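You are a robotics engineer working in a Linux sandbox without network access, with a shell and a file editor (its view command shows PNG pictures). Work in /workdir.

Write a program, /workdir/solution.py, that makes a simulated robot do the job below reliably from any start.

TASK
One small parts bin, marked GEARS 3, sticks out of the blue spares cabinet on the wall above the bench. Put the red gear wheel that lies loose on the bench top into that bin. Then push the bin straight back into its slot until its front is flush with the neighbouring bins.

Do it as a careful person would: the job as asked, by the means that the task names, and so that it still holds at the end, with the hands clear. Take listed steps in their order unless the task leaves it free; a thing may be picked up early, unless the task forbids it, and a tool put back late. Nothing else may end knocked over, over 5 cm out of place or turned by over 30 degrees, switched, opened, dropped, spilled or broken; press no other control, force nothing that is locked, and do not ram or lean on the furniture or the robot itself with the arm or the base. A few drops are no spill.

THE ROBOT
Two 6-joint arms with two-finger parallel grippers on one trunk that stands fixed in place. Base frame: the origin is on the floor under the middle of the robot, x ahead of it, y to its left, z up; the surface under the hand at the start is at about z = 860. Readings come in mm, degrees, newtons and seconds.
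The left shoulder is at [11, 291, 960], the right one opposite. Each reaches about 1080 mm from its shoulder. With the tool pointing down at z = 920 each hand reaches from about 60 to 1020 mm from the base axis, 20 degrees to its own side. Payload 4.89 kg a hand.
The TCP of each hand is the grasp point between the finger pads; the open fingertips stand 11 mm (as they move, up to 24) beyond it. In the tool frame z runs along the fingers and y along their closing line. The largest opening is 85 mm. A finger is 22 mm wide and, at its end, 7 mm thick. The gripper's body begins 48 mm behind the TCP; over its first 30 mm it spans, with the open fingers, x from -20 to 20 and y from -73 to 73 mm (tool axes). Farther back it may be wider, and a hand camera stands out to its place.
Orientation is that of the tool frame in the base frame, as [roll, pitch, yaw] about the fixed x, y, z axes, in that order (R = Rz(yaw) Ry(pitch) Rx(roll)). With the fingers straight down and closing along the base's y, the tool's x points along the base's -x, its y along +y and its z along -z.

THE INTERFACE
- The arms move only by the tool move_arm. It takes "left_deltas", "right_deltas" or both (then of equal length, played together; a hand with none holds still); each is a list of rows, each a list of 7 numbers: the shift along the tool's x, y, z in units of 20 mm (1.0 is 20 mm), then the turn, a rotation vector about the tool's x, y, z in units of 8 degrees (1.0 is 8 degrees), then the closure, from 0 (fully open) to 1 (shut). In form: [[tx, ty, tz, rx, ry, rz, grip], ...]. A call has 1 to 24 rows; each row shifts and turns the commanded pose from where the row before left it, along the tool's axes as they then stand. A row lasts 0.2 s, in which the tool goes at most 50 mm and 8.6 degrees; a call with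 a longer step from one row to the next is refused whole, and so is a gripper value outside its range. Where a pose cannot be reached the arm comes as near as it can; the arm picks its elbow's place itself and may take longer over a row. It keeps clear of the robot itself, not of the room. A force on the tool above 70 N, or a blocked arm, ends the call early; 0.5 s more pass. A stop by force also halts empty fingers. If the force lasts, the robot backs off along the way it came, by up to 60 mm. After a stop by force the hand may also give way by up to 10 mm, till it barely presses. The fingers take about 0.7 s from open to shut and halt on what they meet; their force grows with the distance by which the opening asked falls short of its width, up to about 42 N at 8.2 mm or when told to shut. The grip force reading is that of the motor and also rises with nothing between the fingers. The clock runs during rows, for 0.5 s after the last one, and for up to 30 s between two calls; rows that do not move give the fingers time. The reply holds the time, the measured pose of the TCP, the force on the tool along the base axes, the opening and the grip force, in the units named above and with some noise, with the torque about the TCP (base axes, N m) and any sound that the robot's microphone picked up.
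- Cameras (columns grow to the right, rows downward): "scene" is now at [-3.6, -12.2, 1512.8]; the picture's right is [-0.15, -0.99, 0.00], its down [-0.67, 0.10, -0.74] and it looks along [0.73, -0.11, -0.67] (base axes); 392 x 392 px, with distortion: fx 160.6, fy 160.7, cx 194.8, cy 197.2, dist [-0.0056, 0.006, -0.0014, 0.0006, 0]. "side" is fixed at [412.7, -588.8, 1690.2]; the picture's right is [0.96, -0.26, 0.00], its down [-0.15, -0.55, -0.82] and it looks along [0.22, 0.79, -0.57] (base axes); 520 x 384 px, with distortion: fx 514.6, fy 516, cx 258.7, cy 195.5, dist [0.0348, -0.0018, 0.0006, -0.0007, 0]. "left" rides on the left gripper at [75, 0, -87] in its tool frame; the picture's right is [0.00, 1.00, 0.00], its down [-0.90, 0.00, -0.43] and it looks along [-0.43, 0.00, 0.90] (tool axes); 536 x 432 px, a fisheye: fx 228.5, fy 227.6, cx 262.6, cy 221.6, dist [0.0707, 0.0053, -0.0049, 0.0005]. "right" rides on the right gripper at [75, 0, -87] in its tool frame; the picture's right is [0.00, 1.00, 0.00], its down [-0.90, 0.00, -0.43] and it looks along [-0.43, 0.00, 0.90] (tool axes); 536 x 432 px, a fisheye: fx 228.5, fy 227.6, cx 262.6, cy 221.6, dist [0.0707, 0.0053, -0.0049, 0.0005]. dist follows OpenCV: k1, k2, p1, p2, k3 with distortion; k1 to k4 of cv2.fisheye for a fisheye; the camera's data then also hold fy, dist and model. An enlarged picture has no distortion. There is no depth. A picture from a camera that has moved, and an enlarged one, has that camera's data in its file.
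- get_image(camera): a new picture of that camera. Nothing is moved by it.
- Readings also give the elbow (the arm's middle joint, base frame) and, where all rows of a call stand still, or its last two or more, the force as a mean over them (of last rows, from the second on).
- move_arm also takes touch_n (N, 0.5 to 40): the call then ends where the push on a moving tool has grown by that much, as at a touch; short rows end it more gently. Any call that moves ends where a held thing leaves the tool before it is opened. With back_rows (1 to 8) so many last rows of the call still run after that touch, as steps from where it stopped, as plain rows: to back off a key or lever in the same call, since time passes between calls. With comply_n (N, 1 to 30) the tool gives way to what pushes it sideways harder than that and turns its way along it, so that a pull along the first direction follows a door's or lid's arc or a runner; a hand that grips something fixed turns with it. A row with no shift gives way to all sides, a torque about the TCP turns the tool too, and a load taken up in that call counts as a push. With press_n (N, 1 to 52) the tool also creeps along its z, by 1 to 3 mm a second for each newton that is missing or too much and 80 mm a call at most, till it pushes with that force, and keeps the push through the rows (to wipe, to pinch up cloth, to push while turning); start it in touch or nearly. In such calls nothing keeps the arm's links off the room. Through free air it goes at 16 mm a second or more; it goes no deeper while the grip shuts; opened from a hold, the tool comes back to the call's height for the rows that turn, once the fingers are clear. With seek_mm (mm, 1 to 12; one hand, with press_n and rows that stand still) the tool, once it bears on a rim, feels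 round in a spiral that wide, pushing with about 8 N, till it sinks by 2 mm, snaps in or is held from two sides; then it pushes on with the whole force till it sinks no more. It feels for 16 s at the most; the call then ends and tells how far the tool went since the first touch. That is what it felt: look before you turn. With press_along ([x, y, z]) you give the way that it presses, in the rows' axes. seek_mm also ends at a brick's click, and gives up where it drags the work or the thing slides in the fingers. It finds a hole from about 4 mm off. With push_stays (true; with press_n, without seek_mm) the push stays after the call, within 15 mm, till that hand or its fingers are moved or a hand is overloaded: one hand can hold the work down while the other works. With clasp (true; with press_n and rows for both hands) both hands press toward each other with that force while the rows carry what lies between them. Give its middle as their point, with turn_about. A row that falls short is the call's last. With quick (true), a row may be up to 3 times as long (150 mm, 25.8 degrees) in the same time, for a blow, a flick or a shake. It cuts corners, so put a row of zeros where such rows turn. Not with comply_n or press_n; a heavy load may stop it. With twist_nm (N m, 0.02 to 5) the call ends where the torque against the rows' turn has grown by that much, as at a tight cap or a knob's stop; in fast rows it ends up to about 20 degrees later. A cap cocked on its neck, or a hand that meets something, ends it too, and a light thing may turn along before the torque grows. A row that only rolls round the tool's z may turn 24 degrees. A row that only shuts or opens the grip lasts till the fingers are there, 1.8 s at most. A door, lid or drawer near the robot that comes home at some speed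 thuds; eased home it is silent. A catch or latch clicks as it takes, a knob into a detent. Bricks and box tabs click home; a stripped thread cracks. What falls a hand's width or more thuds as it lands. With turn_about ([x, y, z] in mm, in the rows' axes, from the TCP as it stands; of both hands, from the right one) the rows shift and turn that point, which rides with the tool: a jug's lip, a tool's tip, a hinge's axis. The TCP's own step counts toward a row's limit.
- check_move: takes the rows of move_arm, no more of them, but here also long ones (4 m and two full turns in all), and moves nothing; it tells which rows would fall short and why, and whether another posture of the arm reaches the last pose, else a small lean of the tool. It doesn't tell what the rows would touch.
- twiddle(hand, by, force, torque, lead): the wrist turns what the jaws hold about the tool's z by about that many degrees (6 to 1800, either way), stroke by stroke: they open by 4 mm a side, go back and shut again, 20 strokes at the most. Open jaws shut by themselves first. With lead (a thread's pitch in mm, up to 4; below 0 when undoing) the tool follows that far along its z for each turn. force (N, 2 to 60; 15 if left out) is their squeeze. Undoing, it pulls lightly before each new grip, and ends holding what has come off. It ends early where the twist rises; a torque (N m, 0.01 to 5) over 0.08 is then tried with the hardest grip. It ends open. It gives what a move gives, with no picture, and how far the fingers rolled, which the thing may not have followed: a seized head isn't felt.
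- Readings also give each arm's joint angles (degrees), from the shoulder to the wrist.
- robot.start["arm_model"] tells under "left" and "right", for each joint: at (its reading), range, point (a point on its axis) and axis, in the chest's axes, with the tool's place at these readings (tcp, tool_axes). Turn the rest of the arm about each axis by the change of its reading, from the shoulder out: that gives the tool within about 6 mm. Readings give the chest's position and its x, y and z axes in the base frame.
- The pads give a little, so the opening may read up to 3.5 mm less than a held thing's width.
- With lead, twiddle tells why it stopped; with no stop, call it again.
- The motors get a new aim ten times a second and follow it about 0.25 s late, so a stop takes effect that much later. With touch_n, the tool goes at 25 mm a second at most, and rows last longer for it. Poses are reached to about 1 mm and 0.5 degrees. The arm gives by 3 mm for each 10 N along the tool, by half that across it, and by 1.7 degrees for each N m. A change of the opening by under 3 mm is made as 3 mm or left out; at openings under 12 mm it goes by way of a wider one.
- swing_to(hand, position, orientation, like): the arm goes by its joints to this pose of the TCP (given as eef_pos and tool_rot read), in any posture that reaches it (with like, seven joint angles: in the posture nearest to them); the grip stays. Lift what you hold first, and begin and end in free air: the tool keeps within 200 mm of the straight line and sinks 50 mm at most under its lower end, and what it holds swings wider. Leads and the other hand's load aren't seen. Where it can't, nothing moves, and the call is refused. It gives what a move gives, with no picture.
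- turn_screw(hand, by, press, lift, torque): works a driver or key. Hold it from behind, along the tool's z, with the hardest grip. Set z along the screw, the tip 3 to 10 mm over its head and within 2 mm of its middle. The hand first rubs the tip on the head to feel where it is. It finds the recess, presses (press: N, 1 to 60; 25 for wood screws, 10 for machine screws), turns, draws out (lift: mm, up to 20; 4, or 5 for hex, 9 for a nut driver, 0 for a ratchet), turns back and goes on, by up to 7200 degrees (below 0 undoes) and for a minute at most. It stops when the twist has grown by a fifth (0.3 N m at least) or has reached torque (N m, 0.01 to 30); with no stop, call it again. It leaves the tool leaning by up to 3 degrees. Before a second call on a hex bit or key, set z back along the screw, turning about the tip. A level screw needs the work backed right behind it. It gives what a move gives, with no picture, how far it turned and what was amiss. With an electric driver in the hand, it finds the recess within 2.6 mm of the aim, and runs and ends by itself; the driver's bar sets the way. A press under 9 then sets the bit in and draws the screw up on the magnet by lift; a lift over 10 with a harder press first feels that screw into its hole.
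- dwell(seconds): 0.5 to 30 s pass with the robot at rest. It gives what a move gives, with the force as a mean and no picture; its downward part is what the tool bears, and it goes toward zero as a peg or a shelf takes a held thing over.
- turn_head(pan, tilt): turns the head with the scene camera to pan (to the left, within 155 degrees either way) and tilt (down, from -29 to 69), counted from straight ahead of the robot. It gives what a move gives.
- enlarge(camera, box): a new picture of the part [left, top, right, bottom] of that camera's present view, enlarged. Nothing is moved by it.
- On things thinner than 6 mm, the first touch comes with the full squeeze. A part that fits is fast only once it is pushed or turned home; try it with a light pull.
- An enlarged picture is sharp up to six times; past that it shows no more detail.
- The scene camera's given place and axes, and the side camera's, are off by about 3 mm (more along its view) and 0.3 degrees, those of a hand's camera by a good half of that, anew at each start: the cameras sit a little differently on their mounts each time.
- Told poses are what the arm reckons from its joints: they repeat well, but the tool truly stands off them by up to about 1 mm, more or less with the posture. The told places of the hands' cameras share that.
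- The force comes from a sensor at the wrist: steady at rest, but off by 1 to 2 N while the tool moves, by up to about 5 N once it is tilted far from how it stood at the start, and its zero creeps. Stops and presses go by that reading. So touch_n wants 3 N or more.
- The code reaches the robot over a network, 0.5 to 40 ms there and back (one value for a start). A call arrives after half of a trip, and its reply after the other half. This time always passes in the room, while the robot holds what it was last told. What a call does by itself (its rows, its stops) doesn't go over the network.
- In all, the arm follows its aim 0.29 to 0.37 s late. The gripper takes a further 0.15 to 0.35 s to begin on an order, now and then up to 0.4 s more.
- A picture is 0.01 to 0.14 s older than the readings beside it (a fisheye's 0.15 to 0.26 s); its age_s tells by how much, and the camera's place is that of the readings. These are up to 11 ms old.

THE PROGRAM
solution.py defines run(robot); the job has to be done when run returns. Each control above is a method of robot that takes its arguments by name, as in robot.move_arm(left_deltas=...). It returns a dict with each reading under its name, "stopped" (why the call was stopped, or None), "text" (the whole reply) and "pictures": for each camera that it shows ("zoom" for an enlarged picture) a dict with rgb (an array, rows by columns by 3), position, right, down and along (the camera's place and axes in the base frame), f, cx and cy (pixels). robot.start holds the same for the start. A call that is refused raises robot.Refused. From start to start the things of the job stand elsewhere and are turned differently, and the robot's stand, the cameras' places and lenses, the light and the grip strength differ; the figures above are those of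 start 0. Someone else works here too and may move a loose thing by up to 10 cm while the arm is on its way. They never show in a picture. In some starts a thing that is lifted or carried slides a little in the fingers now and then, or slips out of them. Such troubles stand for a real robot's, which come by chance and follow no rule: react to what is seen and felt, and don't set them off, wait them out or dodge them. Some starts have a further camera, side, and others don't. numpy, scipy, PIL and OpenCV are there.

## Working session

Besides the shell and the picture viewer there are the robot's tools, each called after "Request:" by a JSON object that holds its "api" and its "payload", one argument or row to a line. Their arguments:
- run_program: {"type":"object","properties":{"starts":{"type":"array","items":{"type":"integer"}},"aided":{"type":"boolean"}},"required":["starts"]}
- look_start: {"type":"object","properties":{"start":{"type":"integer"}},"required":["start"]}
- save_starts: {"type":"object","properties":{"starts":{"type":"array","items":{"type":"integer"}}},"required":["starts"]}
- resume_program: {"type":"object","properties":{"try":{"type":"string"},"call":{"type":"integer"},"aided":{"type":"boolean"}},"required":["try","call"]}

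Start 0 reads:
clock: 0.0
left_eef_pos: [351.1, 165.5, 1370.6]
left_tool_rot: [180.0, 0.0, -180.0]
left_force: [0.0, 0.0, 0.0]
left_wrist_torque: [0.0, 0.0, 0.0]
left_opening: 85.2
left_finger_force: 0.0
left_joint angles: [20.9, -7.3, 0.0, 61.1, 53.9, 90.0, 20.9]
left_elbow: [6.9, 433.1, 1382.0]
right_eef_pos: [376.8, -91.3, 1391.5]
right_tool_rot: [-180.0, 0.0, -180.0]
right_force: [0.0, 0.0, 0.0]
right_wrist_torque: [0.0, 0.0, 0.0]
right_opening: 85.2
right_finger_force: 0.0
right_joint angles: [29.0, 4.7, 0.0, 45.7, 50.4, 90.0, 28.9]
right_elbow: [86.9, -397.1, 1384.0]
chest position: [-0.1, 0.0, 960.2]
chest axes: [[1.0, 0.0, 0.0], [0.0, 1.0, 0.0], [0.0, 0.0, 1.0]]
head pan, tilt: [-8.5, 42.4]
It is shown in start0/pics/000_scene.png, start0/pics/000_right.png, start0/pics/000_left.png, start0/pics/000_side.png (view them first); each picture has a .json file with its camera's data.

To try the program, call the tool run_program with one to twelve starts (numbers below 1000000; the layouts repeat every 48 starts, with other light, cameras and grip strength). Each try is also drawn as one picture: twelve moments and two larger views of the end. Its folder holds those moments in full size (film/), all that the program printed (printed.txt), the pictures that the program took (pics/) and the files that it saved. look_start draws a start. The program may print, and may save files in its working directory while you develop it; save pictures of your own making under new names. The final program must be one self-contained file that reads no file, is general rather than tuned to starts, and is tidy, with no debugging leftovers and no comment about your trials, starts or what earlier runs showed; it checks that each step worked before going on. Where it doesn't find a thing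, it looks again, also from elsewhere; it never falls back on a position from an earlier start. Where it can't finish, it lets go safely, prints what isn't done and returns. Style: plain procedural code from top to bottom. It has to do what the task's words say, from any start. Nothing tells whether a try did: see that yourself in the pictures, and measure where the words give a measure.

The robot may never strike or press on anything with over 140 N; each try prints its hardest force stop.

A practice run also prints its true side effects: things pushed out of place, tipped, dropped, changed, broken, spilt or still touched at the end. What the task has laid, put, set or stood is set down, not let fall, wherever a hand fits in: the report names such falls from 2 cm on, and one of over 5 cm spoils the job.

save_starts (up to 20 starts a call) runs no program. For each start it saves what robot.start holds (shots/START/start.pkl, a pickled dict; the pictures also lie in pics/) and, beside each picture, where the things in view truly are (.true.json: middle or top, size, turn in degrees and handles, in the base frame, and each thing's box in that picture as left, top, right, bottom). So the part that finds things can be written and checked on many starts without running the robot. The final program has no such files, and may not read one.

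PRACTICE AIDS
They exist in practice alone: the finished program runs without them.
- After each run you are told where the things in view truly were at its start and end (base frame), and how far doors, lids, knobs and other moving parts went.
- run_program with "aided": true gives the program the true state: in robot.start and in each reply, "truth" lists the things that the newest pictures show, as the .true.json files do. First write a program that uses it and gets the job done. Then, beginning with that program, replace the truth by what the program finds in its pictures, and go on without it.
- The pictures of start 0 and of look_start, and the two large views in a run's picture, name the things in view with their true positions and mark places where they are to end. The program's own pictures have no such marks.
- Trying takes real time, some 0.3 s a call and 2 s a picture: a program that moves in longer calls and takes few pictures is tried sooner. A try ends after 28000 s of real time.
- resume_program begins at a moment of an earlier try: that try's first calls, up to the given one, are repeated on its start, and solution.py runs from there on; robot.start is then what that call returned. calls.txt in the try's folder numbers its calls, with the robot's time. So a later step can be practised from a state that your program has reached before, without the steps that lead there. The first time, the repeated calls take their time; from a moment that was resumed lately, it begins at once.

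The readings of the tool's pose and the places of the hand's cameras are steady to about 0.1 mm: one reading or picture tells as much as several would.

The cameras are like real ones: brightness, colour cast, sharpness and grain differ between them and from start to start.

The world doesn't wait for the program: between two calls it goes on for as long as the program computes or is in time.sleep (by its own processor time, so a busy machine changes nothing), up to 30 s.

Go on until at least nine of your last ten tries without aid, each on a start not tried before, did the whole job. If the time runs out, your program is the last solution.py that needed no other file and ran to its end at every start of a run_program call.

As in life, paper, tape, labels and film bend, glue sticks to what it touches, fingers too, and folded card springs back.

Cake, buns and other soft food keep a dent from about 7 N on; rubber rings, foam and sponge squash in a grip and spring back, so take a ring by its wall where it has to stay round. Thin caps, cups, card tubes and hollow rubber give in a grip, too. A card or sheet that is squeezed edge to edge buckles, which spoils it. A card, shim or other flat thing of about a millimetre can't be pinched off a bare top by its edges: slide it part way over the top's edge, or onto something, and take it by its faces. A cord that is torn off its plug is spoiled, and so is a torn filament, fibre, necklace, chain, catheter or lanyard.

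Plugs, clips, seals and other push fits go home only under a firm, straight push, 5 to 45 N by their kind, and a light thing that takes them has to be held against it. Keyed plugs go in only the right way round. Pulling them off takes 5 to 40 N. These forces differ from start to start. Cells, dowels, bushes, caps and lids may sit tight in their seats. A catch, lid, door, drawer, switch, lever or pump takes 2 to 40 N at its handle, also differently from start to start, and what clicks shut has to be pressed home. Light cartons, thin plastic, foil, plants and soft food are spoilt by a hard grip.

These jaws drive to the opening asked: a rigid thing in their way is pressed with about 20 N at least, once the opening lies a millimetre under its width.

```bash
cd /workdir; ls -laR . | head -50; cat start0/pics/*.json
```

```text
.:
total 16
drwxr-xr-x  4 agent agent 4096 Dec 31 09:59 .
drwxr-xr-x 22 root  root  4096 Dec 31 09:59 ..
drwxr-xr-x  2 agent agent 4096 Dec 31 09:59 pics
drwxr-xr-x  3 agent agent 4096 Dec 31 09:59 start0

./pics:
total 8
drwxr-xr-x 2 agent agent 4096 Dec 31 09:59 .
drwxr-xr-x 4 agent agent 4096 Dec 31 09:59 ..

./start0:
total 12
drwxr-xr-x 3 agent agent 4096 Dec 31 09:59 .
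drwxr-xr-x 4 agent agent 4096 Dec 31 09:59 ..
drwxr-xr-x 2 agent agent 4096 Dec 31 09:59 pics

./start0/pics:
total 1172
drwxr-xr-x 2 agent agent   4096 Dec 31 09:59 .
drwxr-xr-x 3 agent agent   4096 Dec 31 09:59 ..
-rw-r--r-- 1 agent agent    271 Jan  1  1970 000_left.json
-rw-r--r-- 1 agent agent 312569 Jan  1  1970 000_left.png
-rw-r--r-- 1 agent agent    270 Jan  1  1970 000_right.json
-rw-r--r-- 1 agent agent 301999 Jan  1  1970 000_right.png
-rw-r--r-- 1 agent agent    272 Jan  1  1970 000_scene.json
-rw-r--r-- 1 agent agent 229788 Jan  1  1970 000_scene.png
-rw-r--r-- 1 agent agent    276 Jan  1  1970 000_side.json
-rw-r--r-- 1 agent agent 323514 Jan  1  1970 000_side.png
{"position": [275.1, 165.0, 1457.7], "right": [-0.0004, 1.0, -0.0011], "down": [0.9023, 0.0009, 0.4311], "along": [0.4311, -0.0008, -0.9023], "f": 228.5, "cx": 262.6, "cy": 221.6, "fy": 227.6, "dist": [0.0707, 0.0053, -0.0049, 0.0005], "model": "fisheye", "age_s": 0.228}{"position": [301.8, -92.5, 1478.6], "right": [0.0002, 1.0, -0.0015], "down": [0.9026, 0.0005, 0.4307], "along": [0.4307, -0.0013, -0.9026], "f": 228.5, "cx": 262.6, "cy": 221.6, "fy": 227.6, "dist": [0.0707, 0.0053, -0.0049, 0.0005], "model": "fisheye", "age_s": 0.223}{"position": [-3.6, -12.2, 1512.8], "right": [-0.1473, -0.9891, 0.0], "down": [-0.667, 0.0993, -0.7384], "along": [0.7303, -0.1088, -0.6744], "f": 160.6, "cx": 194.8, "cy": 197.2, "fy": 160.7, "dist": [-0.0056, 0.006, -0.0014, 0.0006, 0], "model": "radial", "age_s": 0.04}{"position": [412.7, -588.8, 1690.2], "right": [0.9647, -0.2632, 0.0], "down": [-0.1492, -0.5468, -0.8239], "along": [0.2168, 0.7948, -0.5668], "f": 514.6, "cx": 258.7, "cy": 195.5, "fy": 516.0, "dist": [0.0348, -0.0018, 0.0006, -0.0007, 0], "model": "radial", "age_s": 0.112}
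```

View /workdir/start0/pics/000_scene.png

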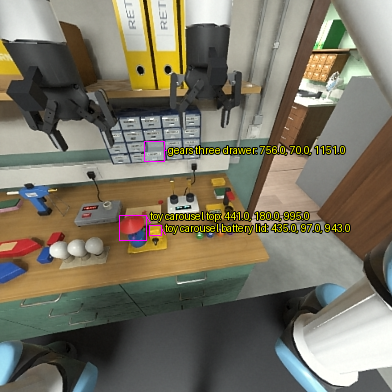

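View /workdir/start0/pics/000_right.png

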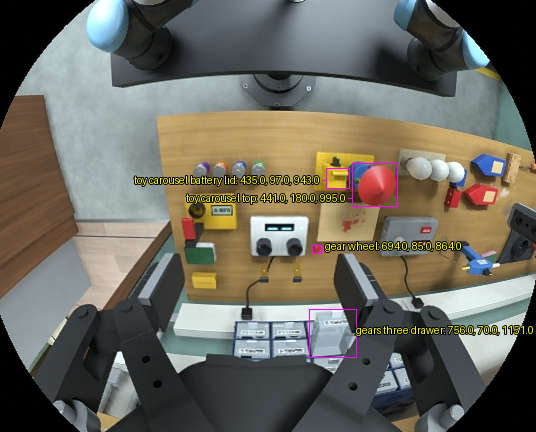

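View /workdir/start0/pics/000_left.png

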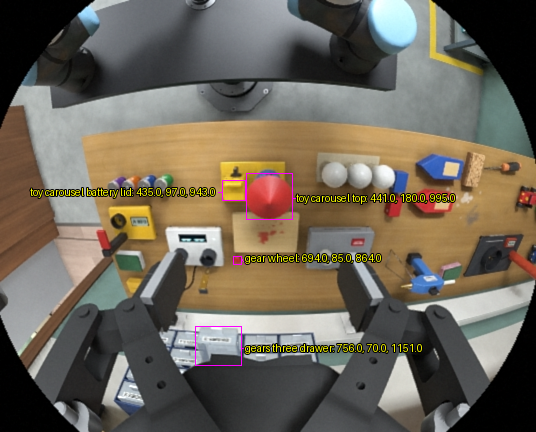

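View /workdir/start0/pics/000_side.png

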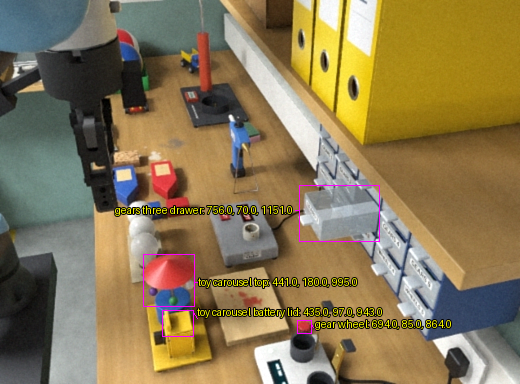

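Request:
{"api": "save_starts", "payload": {
  "starts": [0,1,2,3,4,5,6,7,8,9,10,11,12,13,14,15,16,17,18,19]
}}

```text
shots/0: start.pkl, pics/000_scene.true.json, pics/000_right.true.json, pics/000_left.true.json, pics/000_side.true.json
shots/1: start.pkl, pics/000_scene.true.json, pics/000_right.true.json, pics/000_left.true.json, pics/000_side.true.json
shots/2: start.pkl, pics/000_scene.true.json, pics/000_right.true.json, pics/000_left.true.json, pics/000_side.true.json
shots/3: start.pkl, pics/000_scene.true.json, pics/000_right.true.json, pics/000_left.true.json, pics/000_side.true.json
shots/4: start.pkl, pics/000_scene.true.json, pics/000_right.true.json, pics/000_left.true.json, pics/000_side.true.json
shots/5: start.pkl, pics/000_scene.true.json, pics/000_right.true.json, pics/000_left.true.json, pics/000_side.true.json
shots/6: start.pkl, pics/000_scene.true.json, pics/000_right.true.json, pics/000_left.true.json, pics/000_side.true.json
shots/7: start.pkl, pics/000_scene.true.json, pics/000_right.true.json, pics/000_left.true.json, pics/000_side.true.json
shots/8: start.pkl, pics/000_scene.true.json, pics/000_right.true.json, pics/000_left.true.json, pics/000_side.true.json
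shots/9: start.pkl, pics/000_scene.true.json, pics/000_right.true.json, pics/000_left.true.json, pics/000_side.true.json
shots/10: start.pkl, pics/000_scene.true.json, pics/000_right.true.json, pics/000_left.true.json, pics/000_side.true.json
shots/11: start.pkl, pics/000_scene.true.json, pics/000_right.true.json, pics/000_left.true.json, pics/000_side.true.json
shots/12: start.pkl, pics/000_scene.true.json, pics/000_right.true.json, pics/000_left.true.json, pics/000_side.true.json
shots/13: start.pkl, pics/000_scene.true.json, pics/000_right.true.json, pics/000_left.true.json, pics/000_side.true.json
shots/14: start.pkl, pics/000_scene.true.json, pics/000_right.true.json, pics/000_left.true.json, pics/000_side.true.json
shots/15: start.pkl, pics/000_scene.true.json, pics/000_right.true.json, pics/000_left.true.json, pics/000_side.true.json
shots/16: start.pkl, pics/000_scene.true.json, pics/000_right.true.json, pics/000_left.true.json, pics/000_side.true.json
shots/17: start.pkl, pics/000_scene.true.json, pics/000_right.true.json, pics/000_left.true.json, pics/000_side.true.json
shots/18: start.pkl, pics/000_scene.true.json, pics/000_right.true.json, pics/000_left.true.json, pics/000_side.true.json
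shots/19: start.pkl, pics/000_scene.true.json, pics/000_right.true.json, pics/000_left.true.json, pics/000_side.true.json
```

```bash
cd /workdir; ls -R shots | head -40; cat shots/0/pics/*.true.json; nproc; free -g; python3 -c "import cv2,scipy,numpy;print(cv2.__version__,scipy.__version__,numpy.__version__)"
```

```text
shots:
0
1
10
11
12
13
14
15
16
17
18
19
2
3
4
5
6
7
8
9

shots/0:
pics
start.pkl

shots/0/pics:
000_left.json
000_left.png
000_left.true.json
000_right.json
000_right.png
000_right.true.json
000_scene.json
000_scene.png
000_scene.true.json
000_side.json
000_side.png
000_side.true.json

{"time_s": 0.0, "things": [{"name": "gear wheel", "centre": [694.0, 85.0, 864.0], "size": [24.0, 24.0, 8.0], "yaw": 120.0, "tilt": 0, "foot_top_z": [860.0, 868.0], "box": [233, 256, 241, 264]}, {"name": "gears three drawer", "centre": [756.0, 70.0, 1151.0], "handles": [[676.0, 70.0, 1154.0]], "moves": "slides", "axis": [-1.0, 0.0, 0.0], "now": 100.0, "shut_open": [0.0, 110.0], "box": [195, 326, 241, 365]}, {"name": "toy carousel top", "centre": [441.0, 180.0, 995.0], "moves": "turns", "axis": [0.0, 0.0, 1.0], "pivot": [441.0, 180.0, 860.0], "now": -0.0, "shut_open": [0.0, 360.0], "box": [246, 173, 292, 219]}, {"name": "toy carousel battery lid", "centre": [435.0, 97.0, 943.0], "handles": [[423.0, 97.0, 951.0]], "moves": "turns", "axis": [0.0, 1.0, 0.0], "pivot": [466.0, 140.0, 941.0], "now": -0.0, "shut_open": [0.0, 100.0], "box": [222, 180, 245, 200]}]}{"time_s": 0.0, "things": [{"name": "gear wheel", "centre": [694.0, 85.0, 864.0], "size": [24.0, 24.0, 8.0], "yaw": 120.0, "tilt": 0, "foot_top_z": [860.0, 868.0], "box": [312, 245, 321, 253]}, {"name": "gears three drawer", "centre": [756.0, 70.0, 1151.0], "handles": [[676.0, 70.0, 1154.0]], "moves": "slides", "axis":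 [-1.0, 0.0, 0.0], "now": 100.0, "shut_open": [0.0, 110.0], "box": [309, 309, 356, 357]}, {"name": "toy carousel top", "centre": [441.0, 180.0, 995.0], "moves": "turns", "axis": [0.0, 0.0, 1.0], "pivot": [441.0, 180.0, 860.0], "now": -0.0, "shut_open": [0.0, 360.0], "box": [352, 163, 397, 206]}, {"name": "toy carousel battery lid", "centre": [435.0, 97.0, 943.0], "handles": [[423.0, 97.0, 951.0]], "moves": "turns", "axis": [0.0, 1.0, 0.0], "pivot": [466.0, 140.0, 941.0], "now": -0.0, "shut_open": [0.0, 100.0], "box": [326, 168, 349, 188]}]}{"time_s": 0.0, "things": [{"name": "gear wheel", "centre": [694.0, 85.0, 864.0], "size": [24.0, 24.0, 8.0], "yaw": 120.0, "tilt": 0, "foot_top_z": [860.0, 868.0]}, {"name": "gears three drawer", "centre": [756.0, 70.0, 1151.0], "handles": [[676.0, 70.0, 1154.0]], "moves": "slides", "axis": [-1.0, 0.0, 0.0], "now": 100.0, "shut_open": [0.0, 110.0], "box": [144, 141, 164, 161]}, {"name": "toy carousel top", "centre": [441.0, 180.0, 995.0], "moves": "turns", "axis": [0.0, 0.0, 1.0], "pivot": [441.0, 180.0, 860.0], "now": -0.0, "shut_open": [0.0, 360.0], "box": [119, 215, 146, 240]}, {"name": "toy carousel battery lid", "centre": [435.0, 97.0, 943.0], "handles": [[423.0, 97.0, 951.0]], "moves": "turns", "axis": [0.0, 1.0, 0.0], "pivot": [466.0, 140.0, 941.0], "now": -0.0, "shut_open": [0.0, 100.0], "box": [149, 225, 161, 235]}]}{"time_s": 0.0, "things": [{"name": "gear wheel", "centre": [694.0, 85.0, 864.0], "size": [24.0, 24.0, 8.0], "yaw": 120.0, "tilt": 0, "foot_top_z": [860.0, 868.0], "box": [297, 320, 311, 333]}, {"name": "gears three drawer", "centre": [756.0, 70.0, 1151.0], "handles": [[676.0, 70.0, 1154.0]], "moves": "slides", "axis": [-1.0, 0.0, 0.0], "now": 100.0, "shut_open": [0.0, 110.0], "box": [299, 185, 379, 241]}, {"name":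 "toy carousel top", "centre": [441.0, 180.0, 995.0], "moves": "turns", "axis": [0.0, 0.0, 1.0], "pivot": [441.0, 180.0, 860.0], "now": -0.0, "shut_open": [0.0, 360.0], "box": [143, 254, 194, 306]}, {"name": "toy carousel battery lid", "centre": [435.0, 97.0, 943.0], "handles": [[423.0, 97.0, 951.0]], "moves": "turns", "axis": [0.0, 1.0, 0.0], "pivot": [466.0, 140.0, 941.0], "now": -0.0, "shut_open": [0.0, 100.0], "box": [162, 310, 193, 336]}]}2
               total        used        free      shared  buff/cache   available
Mem:               3           0           3           0           0           3
Swap:              0           0           0
4.12.0 1.16.1 2.3.5
```

Request:
{"api": "save_starts", "payload": {
  "starts": [20,21,22,23,24,25,26,27,28,29,30,31,32,33,34,35]
}}

```text
shots/20: start.pkl, pics/000_scene.true.json, pics/000_right.true.json, pics/000_left.true.json, pics/000_side.true.json
shots/21: start.pkl, pics/000_scene.true.json, pics/000_right.true.json, pics/000_left.true.json, pics/000_side.true.json
shots/22: start.pkl, pics/000_scene.true.json, pics/000_right.true.json, pics/000_left.true.json, pics/000_side.true.json
shots/23: start.pkl, pics/000_scene.true.json, pics/000_right.true.json, pics/000_left.true.json, pics/000_side.true.json
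shots/24: start.pkl, pics/000_scene.true.json, pics/000_right.true.json, pics/000_left.true.json, pics/000_side.true.json
shots/25: start.pkl, pics/000_scene.true.json, pics/000_right.true.json, pics/000_left.true.json, pics/000_side.true.json
shots/26: start.pkl, pics/000_scene.true.json, pics/000_right.true.json, pics/000_left.true.json, pics/000_side.true.json
shots/27: start.pkl, pics/000_scene.true.json, pics/000_right.true.json, pics/000_left.true.json, pics/000_side.true.json
shots/28: start.pkl, pics/000_scene.true.json, pics/000_right.true.json, pics/000_left.true.json, pics/000_side.true.json
shots/29: start.pkl, pics/000_scene.true.json, pics/000_right.true.json, pics/000_left.true.json, pics/000_side.true.json
shots/30: start.pkl, pics/000_scene.true.json, pics/000_right.true.json, pics/000_left.true.json, pics/000_side.true.json
shots/31: start.pkl, pics/000_scene.true.json, pics/000_right.true.json, pics/000_left.true.json, pics/000_side.true.json
shots/32: start.pkl, pics/000_scene.true.json, pics/000_right.true.json, pics/000_left.true.json, pics/000_side.true.json
shots/33: start.pkl, pics/000_scene.true.json, pics/000_right.true.json, pics/000_left.true.json, pics/000_side.true.json
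shots/34: start.pkl, pics/000_scene.true.json, pics/000_right.true.json, pics/000_left.true.json, pics/000_side.true.json
shots/35: start.pkl, pics/000_scene.true.json, pics/000_right.true.json, pics/000_left.true.json, pics/000_side.true.json
```

```bash
cd /workdir; cat > summ.py <<'E'
import pickle,json,glob,os
for s in sorted(int(x) for x in os.listdir('shots')):
    d=pickle.load(open(f'shots/{s}/start.pkl','rb'))
    th={}
    vis=[]
    for f in glob.glob(f'shots/{s}/pics/*.true.json'):
        for t in json.load(open(f))['things']:
            th[t['name']]=t
            if t['name']=='gear wheel' and 'box' in t: vis.append(f.split('_')[-1][:2])
    g=th.get('gear wheel',{});b=th.get('gears three drawer',{})
    print(s,list(d['pictures']),g.get('centre'),g.get('size'),vis,'|',b.get('centre'),b.get('handles'),b.get('axis'),b.get('now'),b.get('shut_open'),'|',d['left_eef_pos'],d['right_eef_pos'],th.get('toy carousel top',{}).get('centre'),[k for k in th if 'gear' not in k and 'carou' not in k])
d=pickle.load(open(f'shots/0/start.pkl','rb'))
for k,v in d.items():
    if k!='pictures': print(k,v)
print({k:v for k,v in d['pictures']['left'].items() if k!='rgb'})
E
python3 summ.py
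```

```text
0 ['scene', 'right', 'left', 'side'] [694.0, 85.0, 864.0] [24.0, 24.0, 8.0] ['si', 'ri', 'le'] | [756.0, 70.0, 1151.0] [[676.0, 70.0, 1154.0]] [-1.0, 0.0, 0.0] 100.0 [0.0, 110.0] | [351.1, 165.5, 1370.6] [376.8, -91.3, 1391.5] [441.0, 180.0, 995.0] []
1 ['scene', 'right', 'left', 'side'] [360.0, -73.0, 864.0] [24.0, 24.0, 8.0] ['si', 'sc', 'ri', 'le'] | [806.0, 120.0, 1151.0] [[726.0, 120.0, 1154.0]] [-1.0, 0.0, 0.0] 100.0 [0.0, 110.0] | [345.0, 177.5, 1396.1] [377.2, -89.6, 1370.8] [499.0, 230.0, 995.0] []
2 ['scene', 'right', 'left', 'side'] [491.0, -214.0, 864.0] [24.0, 24.0, 8.0] ['si', 'sc', 'ri', 'le'] | [806.0, 20.0, 1151.0] [[726.0, 20.0, 1154.0]] [-1.0, 0.0, 0.0] 100.0 [0.0, 110.0] | [353.7, 159.2, 1371.0] [348.3, -171.1, 1398.3] [450.0, 67.0, 995.0] []
3 ['scene', 'right', 'left', 'side'] [575.0, -32.0, 864.0] [24.0, 24.0, 8.0] ['si', 'ri', 'le'] | [867.0, -131.0, 1151.0] [[810.0, -75.0, 1154.0]] [-0.71, 0.71, 0.0] 100.0 [0.0, 110.0] | [381.0, 72.2, 1370.6] [318.1, -222.5, 1370.6] None ['battery tester contact slide']
4 ['scene', 'right', 'left', 'side'] [389.0, 118.0, 864.0] [24.0, 24.0, 8.0] ['si', 'sc', 'ri', 'le'] | [806.0, 170.0, 1151.0] [[726.0, 170.0, 1154.0]] [-1.0, 0.0, 0.0] 100.0 [0.0, 110.0] | [378.2, 286.9, 1370.5] [375.8, -95.9, 1408.1] [489.0, 280.0, 995.0] []
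5 ['scene', 'right', 'left', 'side'] [484.0, -11.0, 864.0] [24.0, 24.0, 8.0] ['si', 'sc', 'ri', 'le'] | [856.0, 120.0, 1151.0] [[776.0, 120.0, 1154.0]] [-1.0, 0.0, 0.0] 100.0 [0.0, 110.0] | [337.6, 190.7, 1401.6] [381.5, -71.7, 1370.9] [500.0, 194.0, 995.0] []
6 ['scene', 'right', 'left', 'side'] [316.0, 18.0, 864.0] [24.0, 24.0, 8.0] ['si', 'sc', 'ri', 'le'] | [756.0, 120.0, 1151.0] [[676.0, 120.0, 1154.0]] [-1.0, 0.0, 0.0] 100.0 [0.0, 110.0] | [348.2, 171.6, 1405.4] [512.5, -281.7, 1229.5] [400.0, 283.0, 995.0] ['battery tester contact slide', 'battery tester', 'battery', 'battery charger right contact clip', 'waxing pad', 'motors five drawer', 'knobs five drawer', 'wheels five drawer']
7 ['scene', 'right', 'left', 'side'] [548.0, 62.0, 864.0] [24.0, 24.0, 8.0] ['si', 'sc', 'ri', 'le'] | [937.0, 10.0, 1151.0] [[881.0, 67.0, 1154.0]] [-0.71, 0.71, 0.0] 100.0 [0.0, 110.0] | [359.4, 145.7, 1393.4] [360.4, -145.0, 1371.1] None ['battery tester contact slide']
8 ['scene', 'right', 'left', 'side'] [622.0, -205.0, 864.0] [24.0, 24.0, 8.0] ['si', 'sc', 'ri', 'le'] | [956.0, -30.0, 1151.0] [[876.0, -30.0, 1154.0]] [-1.0, 0.0, 0.0] 100.0 [0.0, 110.0] | [378.9, 83.3, 1411.0] [325.4, -211.7, 1400.9] [531.0, 80.0, 995.0] []
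9 ['scene', 'right', 'left', 'side'] [513.0, -116.0, 864.0] [24.0, 24.0, 8.0] ['si', 'sc', 'ri', 'le'] | [806.0, 120.0, 1151.0] [[726.0, 120.0, 1154.0]] [-1.0, 0.0, 0.0] 100.0 [0.0, 110.0] | [356.6, 151.6, 1371.3] [369.8, -115.3, 1371.8] [450.0, 200.0, 995.0] []
10 ['scene', 'right', 'left', 'side'] [524.0, -20.0, 864.0] [24.0, 24.0, 8.0] ['si', 'sc', 'ri', 'le'] | [856.0, 170.0, 1151.0] [[776.0, 170.0, 1154.0]] [-1.0, 0.0, 0.0] 100.0 [0.0, 110.0] | [327.9, 207.3, 1370.8] [382.6, -64.7, 1371.1] [442.0, 280.0, 995.0] []
11 ['scene', 'right', 'left', 'side'] [446.0, 12.0, 864.0] [24.0, 24.0, 8.0] ['si', 'sc', 'ri', 'le'] | [806.0, 20.0, 1151.0] [[726.0, 20.0, 1154.0]] [-1.0, 0.0, 0.0] 100.0 [0.0, 110.0] | [363.9, 135.3, 1407.9] [346.2, -173.9, 1396.4] [450.0, 182.0, 995.0] []
12 ['scene', 'right', 'left', 'side'] [510.0, 16.0, 864.0] [24.0, 24.0, 8.0] ['si', 'sc', 'ri', 'le'] | [956.0, -30.0, 1151.0] [[876.0, -30.0, 1154.0]] [-1.0, 0.0, 0.0] 100.0 [0.0, 110.0] | [371.7, 111.4, 1406.0] [339.2, -188.8, 1371.0] None []
13 ['scene', 'right', 'left', 'side'] [585.0, 46.0, 864.0] [24.0, 24.0, 8.0] ['si', 'ri', 'le'] | [856.0, 170.0, 1151.0] [[776.0, 170.0, 1154.0]] [-1.0, 0.0, 0.0] 100.0 [0.0, 110.0] | [328.4, 206.2, 1400.0] [368.8, -121.6, 1370.7] None []
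14 ['scene', 'right', 'left', 'side'] [409.0, 211.0, 864.0] [24.0, 24.0, 8.0] ['si', 'sc', 'ri', 'le'] | [806.0, 170.0, 1151.0] [[726.0, 170.0, 1154.0]] [-1.0, 0.0, 0.0] 100.0 [0.0, 110.0] | [326.7, 208.7, 1370.5] [384.8, -54.2, 1370.9] [497.0, 280.0, 995.0] []
15 ['scene', 'right', 'left', 'side'] [542.0, 125.0, 864.0] [24.0, 24.0, 8.0] ['si', 'ri'] | [806.0, 70.0, 1151.0] [[726.0, 70.0, 1154.0]] [-1.0, 0.0, 0.0] 100.0 [0.0, 110.0] | [351.7, 164.2, 1370.8] [367.7, -125.0, 1399.1] [450.0, 129.0, 995.0] []
16 ['scene', 'right', 'left', 'side'] [345.0, -88.0, 864.0] [24.0, 24.0, 8.0] ['si', 'sc', 'ri', 'le'] | [806.0, 120.0, 1151.0] [[726.0, 120.0, 1154.0]] [-1.0, 0.0, 0.0] 100.0 [0.0, 110.0] | [350.0, 167.2, 1371.3] [370.6, -114.9, 1370.3] [509.0, 230.0, 995.0] []
17 ['scene', 'right', 'left', 'side'] [443.0, 5.0, 864.0] [24.0, 24.0, 8.0] ['si', 'sc', 'ri', 'le'] | [856.0, 120.0, 1151.0] [[776.0, 120.0, 1154.0]] [-1.0, 0.0, 0.0] 100.0 [0.0, 110.0] | [349.0, 169.5, 1370.7] [372.3, -110.9, 1371.5] [545.0, 230.0, 995.0] []
18 ['scene', 'right', 'left', 'side'] [529.0, 1.0, 864.0] [24.0, 24.0, 8.0] ['si', 'sc', 'ri', 'le'] | [856.0, 120.0, 1151.0] [[776.0, 120.0, 1154.0]] [-1.0, 0.0, 0.0] 100.0 [0.0, 110.0] | [336.5, 193.1, 1407.5] [379.4, -81.0, 1398.1] None []
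19 ['scene', 'right', 'left', 'side'] [563.0, -158.0, 864.0] [24.0, 24.0, 8.0] ['si', 'sc', 'ri', 'le'] | [806.0, 20.0, 1151.0] [[726.0, 20.0, 1154.0]] [-1.0, 0.0, 0.0] 100.0 [0.0, 110.0] | [369.1, 119.2, 1414.4] [353.0, -160.6, 1371.1] [450.0, 19.0, 995.0] []
20 ['scene', 'right', 'left', 'side'] [625.0, -84.0, 864.0] [24.0, 24.0, 8.0] ['si', 'sc', 'ri', 'le'] | [856.0, 70.0, 1151.0] [[776.0, 70.0, 1154.0]] [-1.0, 0.0, 0.0] 100.0 [0.0, 110.0] | [357.8, 150.9, 1395.6] [349.4, -168.7, 1371.0] [500.0, 144.0, 995.0] []
21 ['scene', 'right', 'left', 'side'] [343.0, -116.0, 864.0] [24.0, 24.0, 8.0] ['si', 'sc', 'ri', 'le'] | [806.0, 120.0, 1151.0] [[726.0, 120.0, 1154.0]] [-1.0, 0.0, 0.0] 100.0 [0.0, 110.0] | [324.6, 214.0, 1371.2] [377.5, -89.6, 1410.7] [450.0, 176.0, 995.0] []
22 ['scene', 'right', 'left', 'side'] [588.0, -40.0, 864.0] [24.0, 24.0, 8.0] ['si', 'sc', 'ri', 'le'] | [906.0, 20.0, 1151.0] [[826.0, 20.0, 1154.0]] [-1.0, 0.0, 0.0] 100.0 [0.0, 110.0] | [339.6, 186.7, 1394.8] [345.7, -176.5, 1370.7] [506.0, 130.0, 995.0] []
23 ['scene', 'right', 'left', 'side'] [420.0, -1.0, 864.0] [24.0, 24.0, 8.0] ['si', 'sc', 'ri', 'le'] | [856.0, 70.0, 1151.0] [[776.0, 70.0, 1154.0]] [-1.0, 0.0, 0.0] 100.0 [0.0, 110.0] | [351.3, 164.6, 1401.8] [361.6, -140.8, 1371.2] None []
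24 ['scene', 'right', 'left', 'side'] [393.0, -75.0, 864.0] [24.0, 24.0, 8.0] ['si', 'sc', 'ri', 'le'] | [806.0, 120.0, 1151.0] [[726.0, 120.0, 1154.0]] [-1.0, 0.0, 0.0] 100.0 [0.0, 110.0] | [323.4, 214.6, 1403.0] [372.2, -109.0, 1370.7] [501.0, 230.0, 995.0] []
25 ['scene', 'right', 'left', 'side'] [470.0, -209.0, 864.0] [24.0, 24.0, 8.0] ['si', 'sc', 'ri', 'le'] | [906.0, 120.0, 1151.0] [[826.0, 120.0, 1154.0]] [-1.0, 0.0, 0.0] 100.0 [0.0, 110.0] | [342.6, 182.4, 1403.1] [371.6, -112.3, 1404.8] None []
26 ['scene', 'right', 'left', 'side'] [392.0, 149.0, 864.0] [24.0, 24.0, 8.0] ['si', 'sc', 'ri', 'le'] | [806.0, 70.0, 1151.0] [[726.0, 70.0, 1154.0]] [-1.0, 0.0, 0.0] 100.0 [0.0, 110.0] | [318.3, 222.5, 1371.1] [381.6, -72.0, 1398.7] [511.0, 180.0, 995.0] []
27 ['scene', 'right', 'left', 'side'] [580.0, -38.0, 864.0] [24.0, 24.0, 8.0] ['si', 'ri', 'le'] | [856.0, 70.0, 1151.0] [[776.0, 70.0, 1154.0]] [-1.0, 0.0, 0.0] 100.0 [0.0, 110.0] | [351.0, 165.4, 1370.3] [371.8, -112.9, 1371.5] [555.0, 180.0, 995.0] []
28 ['scene', 'right', 'left', 'side'] [621.0, -125.0, 864.0] [24.0, 24.0, 8.0] ['si', 'sc', 'ri', 'le'] | [906.0, 20.0, 1151.0] [[826.0, 20.0, 1154.0]] [-1.0, 0.0, 0.0] 100.0 [0.0, 110.0] | [362.5, 138.4, 1370.9] [348.2, -171.0, 1371.0] [550.0, 46.0, 995.0] []
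29 ['scene', 'right', 'left', 'side'] [576.0, 82.0, 864.0] [24.0, 24.0, 8.0] ['si', 'sc', 'ri', 'le'] | [806.0, 120.0, 1151.0] [[726.0, 120.0, 1154.0]] [-1.0, 0.0, 0.0] 100.0 [0.0, 110.0] | [321.6, 217.0, 1370.7] [376.0, -96.2, 1371.6] [450.0, 169.0, 995.0] []
30 ['scene', 'right', 'left', 'side'] [449.0, 127.0, 864.0] [24.0, 24.0, 8.0] ['si', 'ri'] | [756.0, 120.0, 1151.0] [[676.0, 120.0, 1154.0]] [-1.0, 0.0, 0.0] 100.0 [0.0, 110.0] | [340.6, 197.8, 998.8] [326.5, -285.8, 963.5] [334.0, 137.0, 1037.0] ['battery', 'light bulb', 'battery tester contact slide', 'battery tester', 'wooden toy box lid', 'bulb stand']
31 ['scene', 'right', 'left', 'side'] [591.0, -53.0, 864.0] [24.0, 24.0, 8.0] ['si', 'sc', 'ri', 'le'] | [806.0, 120.0, 1151.0] [[726.0, 120.0, 1154.0]] [-1.0, 0.0, 0.0] 100.0 [0.0, 110.0] | [342.5, 182.3, 1371.0] [367.5, -124.9, 1370.8] [418.0, 230.0, 995.0] []
32 ['scene', 'right', 'left', 'side'] [388.0, -224.0, 864.0] [24.0, 24.0, 8.0] ['si', 'sc', 'ri', 'le'] | [806.0, 120.0, 1151.0] [[726.0, 120.0, 1154.0]] [-1.0, 0.0, 0.0] 100.0 [0.0, 110.0] | [360.0, 144.5, 1371.1] [359.8, -144.7, 1371.2] [450.0, 131.0, 995.0] []
33 ['scene', 'right', 'left', 'side'] [542.0, 9.0, 864.0] [24.0, 24.0, 8.0] ['si', 'sc', 'ri', 'le'] | [806.0, 120.0, 1151.0] [[726.0, 120.0, 1154.0]] [-1.0, 0.0, 0.0] 100.0 [0.0, 110.0] | [336.6, 193.1, 1412.9] [370.7, -112.1, 1371.3] [420.0, 230.0, 995.0] []
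34 ['scene', 'right', 'left', 'side'] [528.0, -64.0, 864.0] [24.0, 24.0, 8.0] ['si', 'sc', 'ri', 'le'] | [906.0, 20.0, 1151.0] [[826.0, 20.0, 1154.0]] [-1.0, 0.0, 0.0] 100.0 [0.0, 110.0] | [354.1, 158.2, 1371.0] [346.6, -174.0, 1393.3] [586.0, 130.0, 995.0] []
35 ['scene', 'right', 'left', 'side'] [638.0, 18.0, 864.0] [24.0, 24.0, 8.0] ['si', 'sc', 'ri', 'le'] | [856.0, 70.0, 1151.0] [[776.0, 70.0, 1154.0]] [-1.0, 0.0, 0.0] 100.0 [0.0, 110.0] | [351.0, 165.7, 1406.3] [357.6, -151.1, 1391.4] [500.0, 222.0, 995.0] []
stopped None
text clock: 0.0
left_eef_pos: [351.1, 165.5, 1370.6]
left_tool_rot: [180.0, 0.0, -180.0]
left_force: [0.0, 0.0, 0.0]
left_wrist_torque: [0.0, 0.0, 0.0]
left_opening: 85.2
left_finger_force: 0.0
left_joint angles: [20.9, -7.3, 0.0, 61.1, 53.9, 90.0, 20.9]
left_elbow: [6.9, 433.1, 1382.0]
right_eef_pos: [376.8, -91.3, 1391.5]
right_tool_rot: [-180.0, 0.0, -180.0]
right_force: [0.0, 0.0, 0.0]
right_wrist_torque: [0.0, 0.0, 0.0]
right_opening: 85.2
right_finger_force: 0.0
right_joint angles: [29.0, 4.7, 0.0, 45.7, 50.4, 90.0, 28.9]
right_elbow: [86.9, -397.1, 1384.0]
chest position: [-0.1, 0.0, 960.2]
chest axes: [[1.0, 0.0, 0.0], [0.0, 1.0, 0.0], [0.0, 0.0, 1.0]]
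head pan, tilt: [-8.5, 42.4]
clock 0.0
left_eef_pos [351.1, 165.5, 1370.6]
left_tool_rot [180.0, 0.0, -180.0]
left_force [0.0, 0.0, 0.0]
left_wrist_torque [0.0, 0.0, 0.0]
left_opening 85.2
left_finger_force 0.0
left_joint angles [20.9, -7.3, 0.0, 61.1, 53.9, 90.0, 20.9]
left_elbow [6.9, 433.1, 1382.0]
right_eef_pos [376.8, -91.3, 1391.5]
right_tool_rot [-180.0, 0.0, -180.0]
right_force [0.0, 0.0, 0.0]
right_wrist_torque [0.0, 0.0, 0.0]
right_opening 85.2
right_finger_force 0.0
right_joint angles [29.0, 4.7, 0.0, 45.7, 50.4, 90.0, 28.9]
right_elbow [86.9, -397.1, 1384.0]
chest position [-0.1, 0.0, 960.2]
chest axes [[1.0, 0.0, 0.0], [0.0, 1.0, 0.0], [0.0, 0.0, 1.0]]
head pan, tilt [-8.5, 42.4]
arm_model {'left': {'at': [20.91, -7.26, 0.0, 61.13, 53.88, 90.0, 20.92], 'range': [[-170.0, 170.0], [-95.0, 112.0], [0.0, 0.0], [2.0, 164.0], [-66.0, 273.0], [-170.0, 170.0], [-175.0, 175.0]], 'point': [[60.0, 420.0, 0.0], [10.8, 291.1, 0.0], [10.8, 291.1, 0.0], [7.3, 432.6, 421.6], [303.1, 319.6, 652.7], [257.7, 201.0, 652.7], [351.2, 165.3, 552.8]], 'axis': [[0.0, 0.0, -1.0], [0.3569, 0.9342, 0.0], [0.0, 0.0, 0.0], [0.3569, 0.9342, 0.0], [-0.3569, -0.9342, 0.0], [0.9342, -0.3569, 0.0002], [-0.0002, 0.0001, 1.0]], 'slides': [False, False, False, False, False, False, False], 'tcp': [351.2, 165.3, 410.7], 'tool_axes': [[-1.0, -0.0003, -0.0002], [-0.0003, 1.0, -0.0001], [0.0002, -0.0001, -1.0]]}, 'right': {'at': [28.96, 4.67, 0.0, 45.73, 50.37, 90.0, 28.94], 'range': [[-170.0, 170.0], [-95.0, 112.0], [0.0, 0.0], [2.0, 164.0], [-66.0, 273.0], [-170.0, 170.0], [-175.0, 175.0]], 'point': [[60.0, -420.0, 0.0], [-6.8, -299.3, 0.0], [-6.8, -299.3, 0.0], [86.9, -397.1, 423.6], [351.1, -250.9, 673.5], [289.6, -139.8, 673.5], [377.1, -91.4, 573.4]], 'axis': [[0.0, 0.0, 1.0], [-0.4842, 0.875,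 0.0], [0.0, 0.0, 0.0], [-0.4842, 0.875, 0.0], [0.4842, -0.875, 0.0], [-0.875, -0.4842, 0.0004], [-0.0004, -0.0002, -1.0]], 'slides': [False, False, False, False, False, False, False], 'tcp': [377.1, -91.4, 431.4], 'tool_axes': [[-1.0, -0.0002, 0.0004], [-0.0002, 1.0, -0.0002], [-0.0004, -0.0002, -1.0]]}}
{'position': array([ 275.1,  165. , 1457.7]), 'right': array([-4.0e-04,  1.0e+00, -1.1e-03]), 'down': array([9.023e-01, 9.000e-04, 4.311e-01]), 'along': array([ 4.311e-01, -8.000e-04, -9.023e-01]), 'f': 228.5, 'cx': 262.6, 'cy': 221.6, 'fy': 227.6, 'dist': array([ 0.0707,  0.0053, -0.0049,  0.0005]), 'model': 'fisheye', 'age_s': 0.228}
```

```bash
cd /workdir; mkdir -p my; cat > mont.py <<'E'
import sys,cv2,numpy as np
def mont(files,out,cols,scale=1.0,labels=None):
    ims=[cv2.imread(f) if isinstance(f,str) else f for f in files]
    h=max(i.shape[0] for i in ims);w=max(i.shape[1] for i in ims)
    rows=(len(ims)+cols-1)//cols
    M=np.zeros((rows*h,cols*w,3),np.uint8)
    for k,i in enumerate(ims):
        i=i.copy()
        if labels: cv2.putText(i,str(labels[k]),(5,20),0,0.6,(0,255,255),2)
        M[k//cols*h:k//cols*h+i.shape[0],k%cols*w:k%cols*w+i.shape[1]]=i
    if scale!=1: M=cv2.resize(M,None,fx=scale,fy=scale,interpolation=cv2.INTER_AREA if scale<1 else cv2.INTER_CUBIC)
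    cv2.imwrite(out,M)
if __name__=='__main__':
    S=[1,3,6,7,8,12,14,15,30]
    for c in ['side','scene','right']:
        mont([f'shots/{s}/pics/000_{c}.png' for s in S],f'my/m_{c}.png',3,1,S)
E
python3 mont.py
```

```text
(no output)
```

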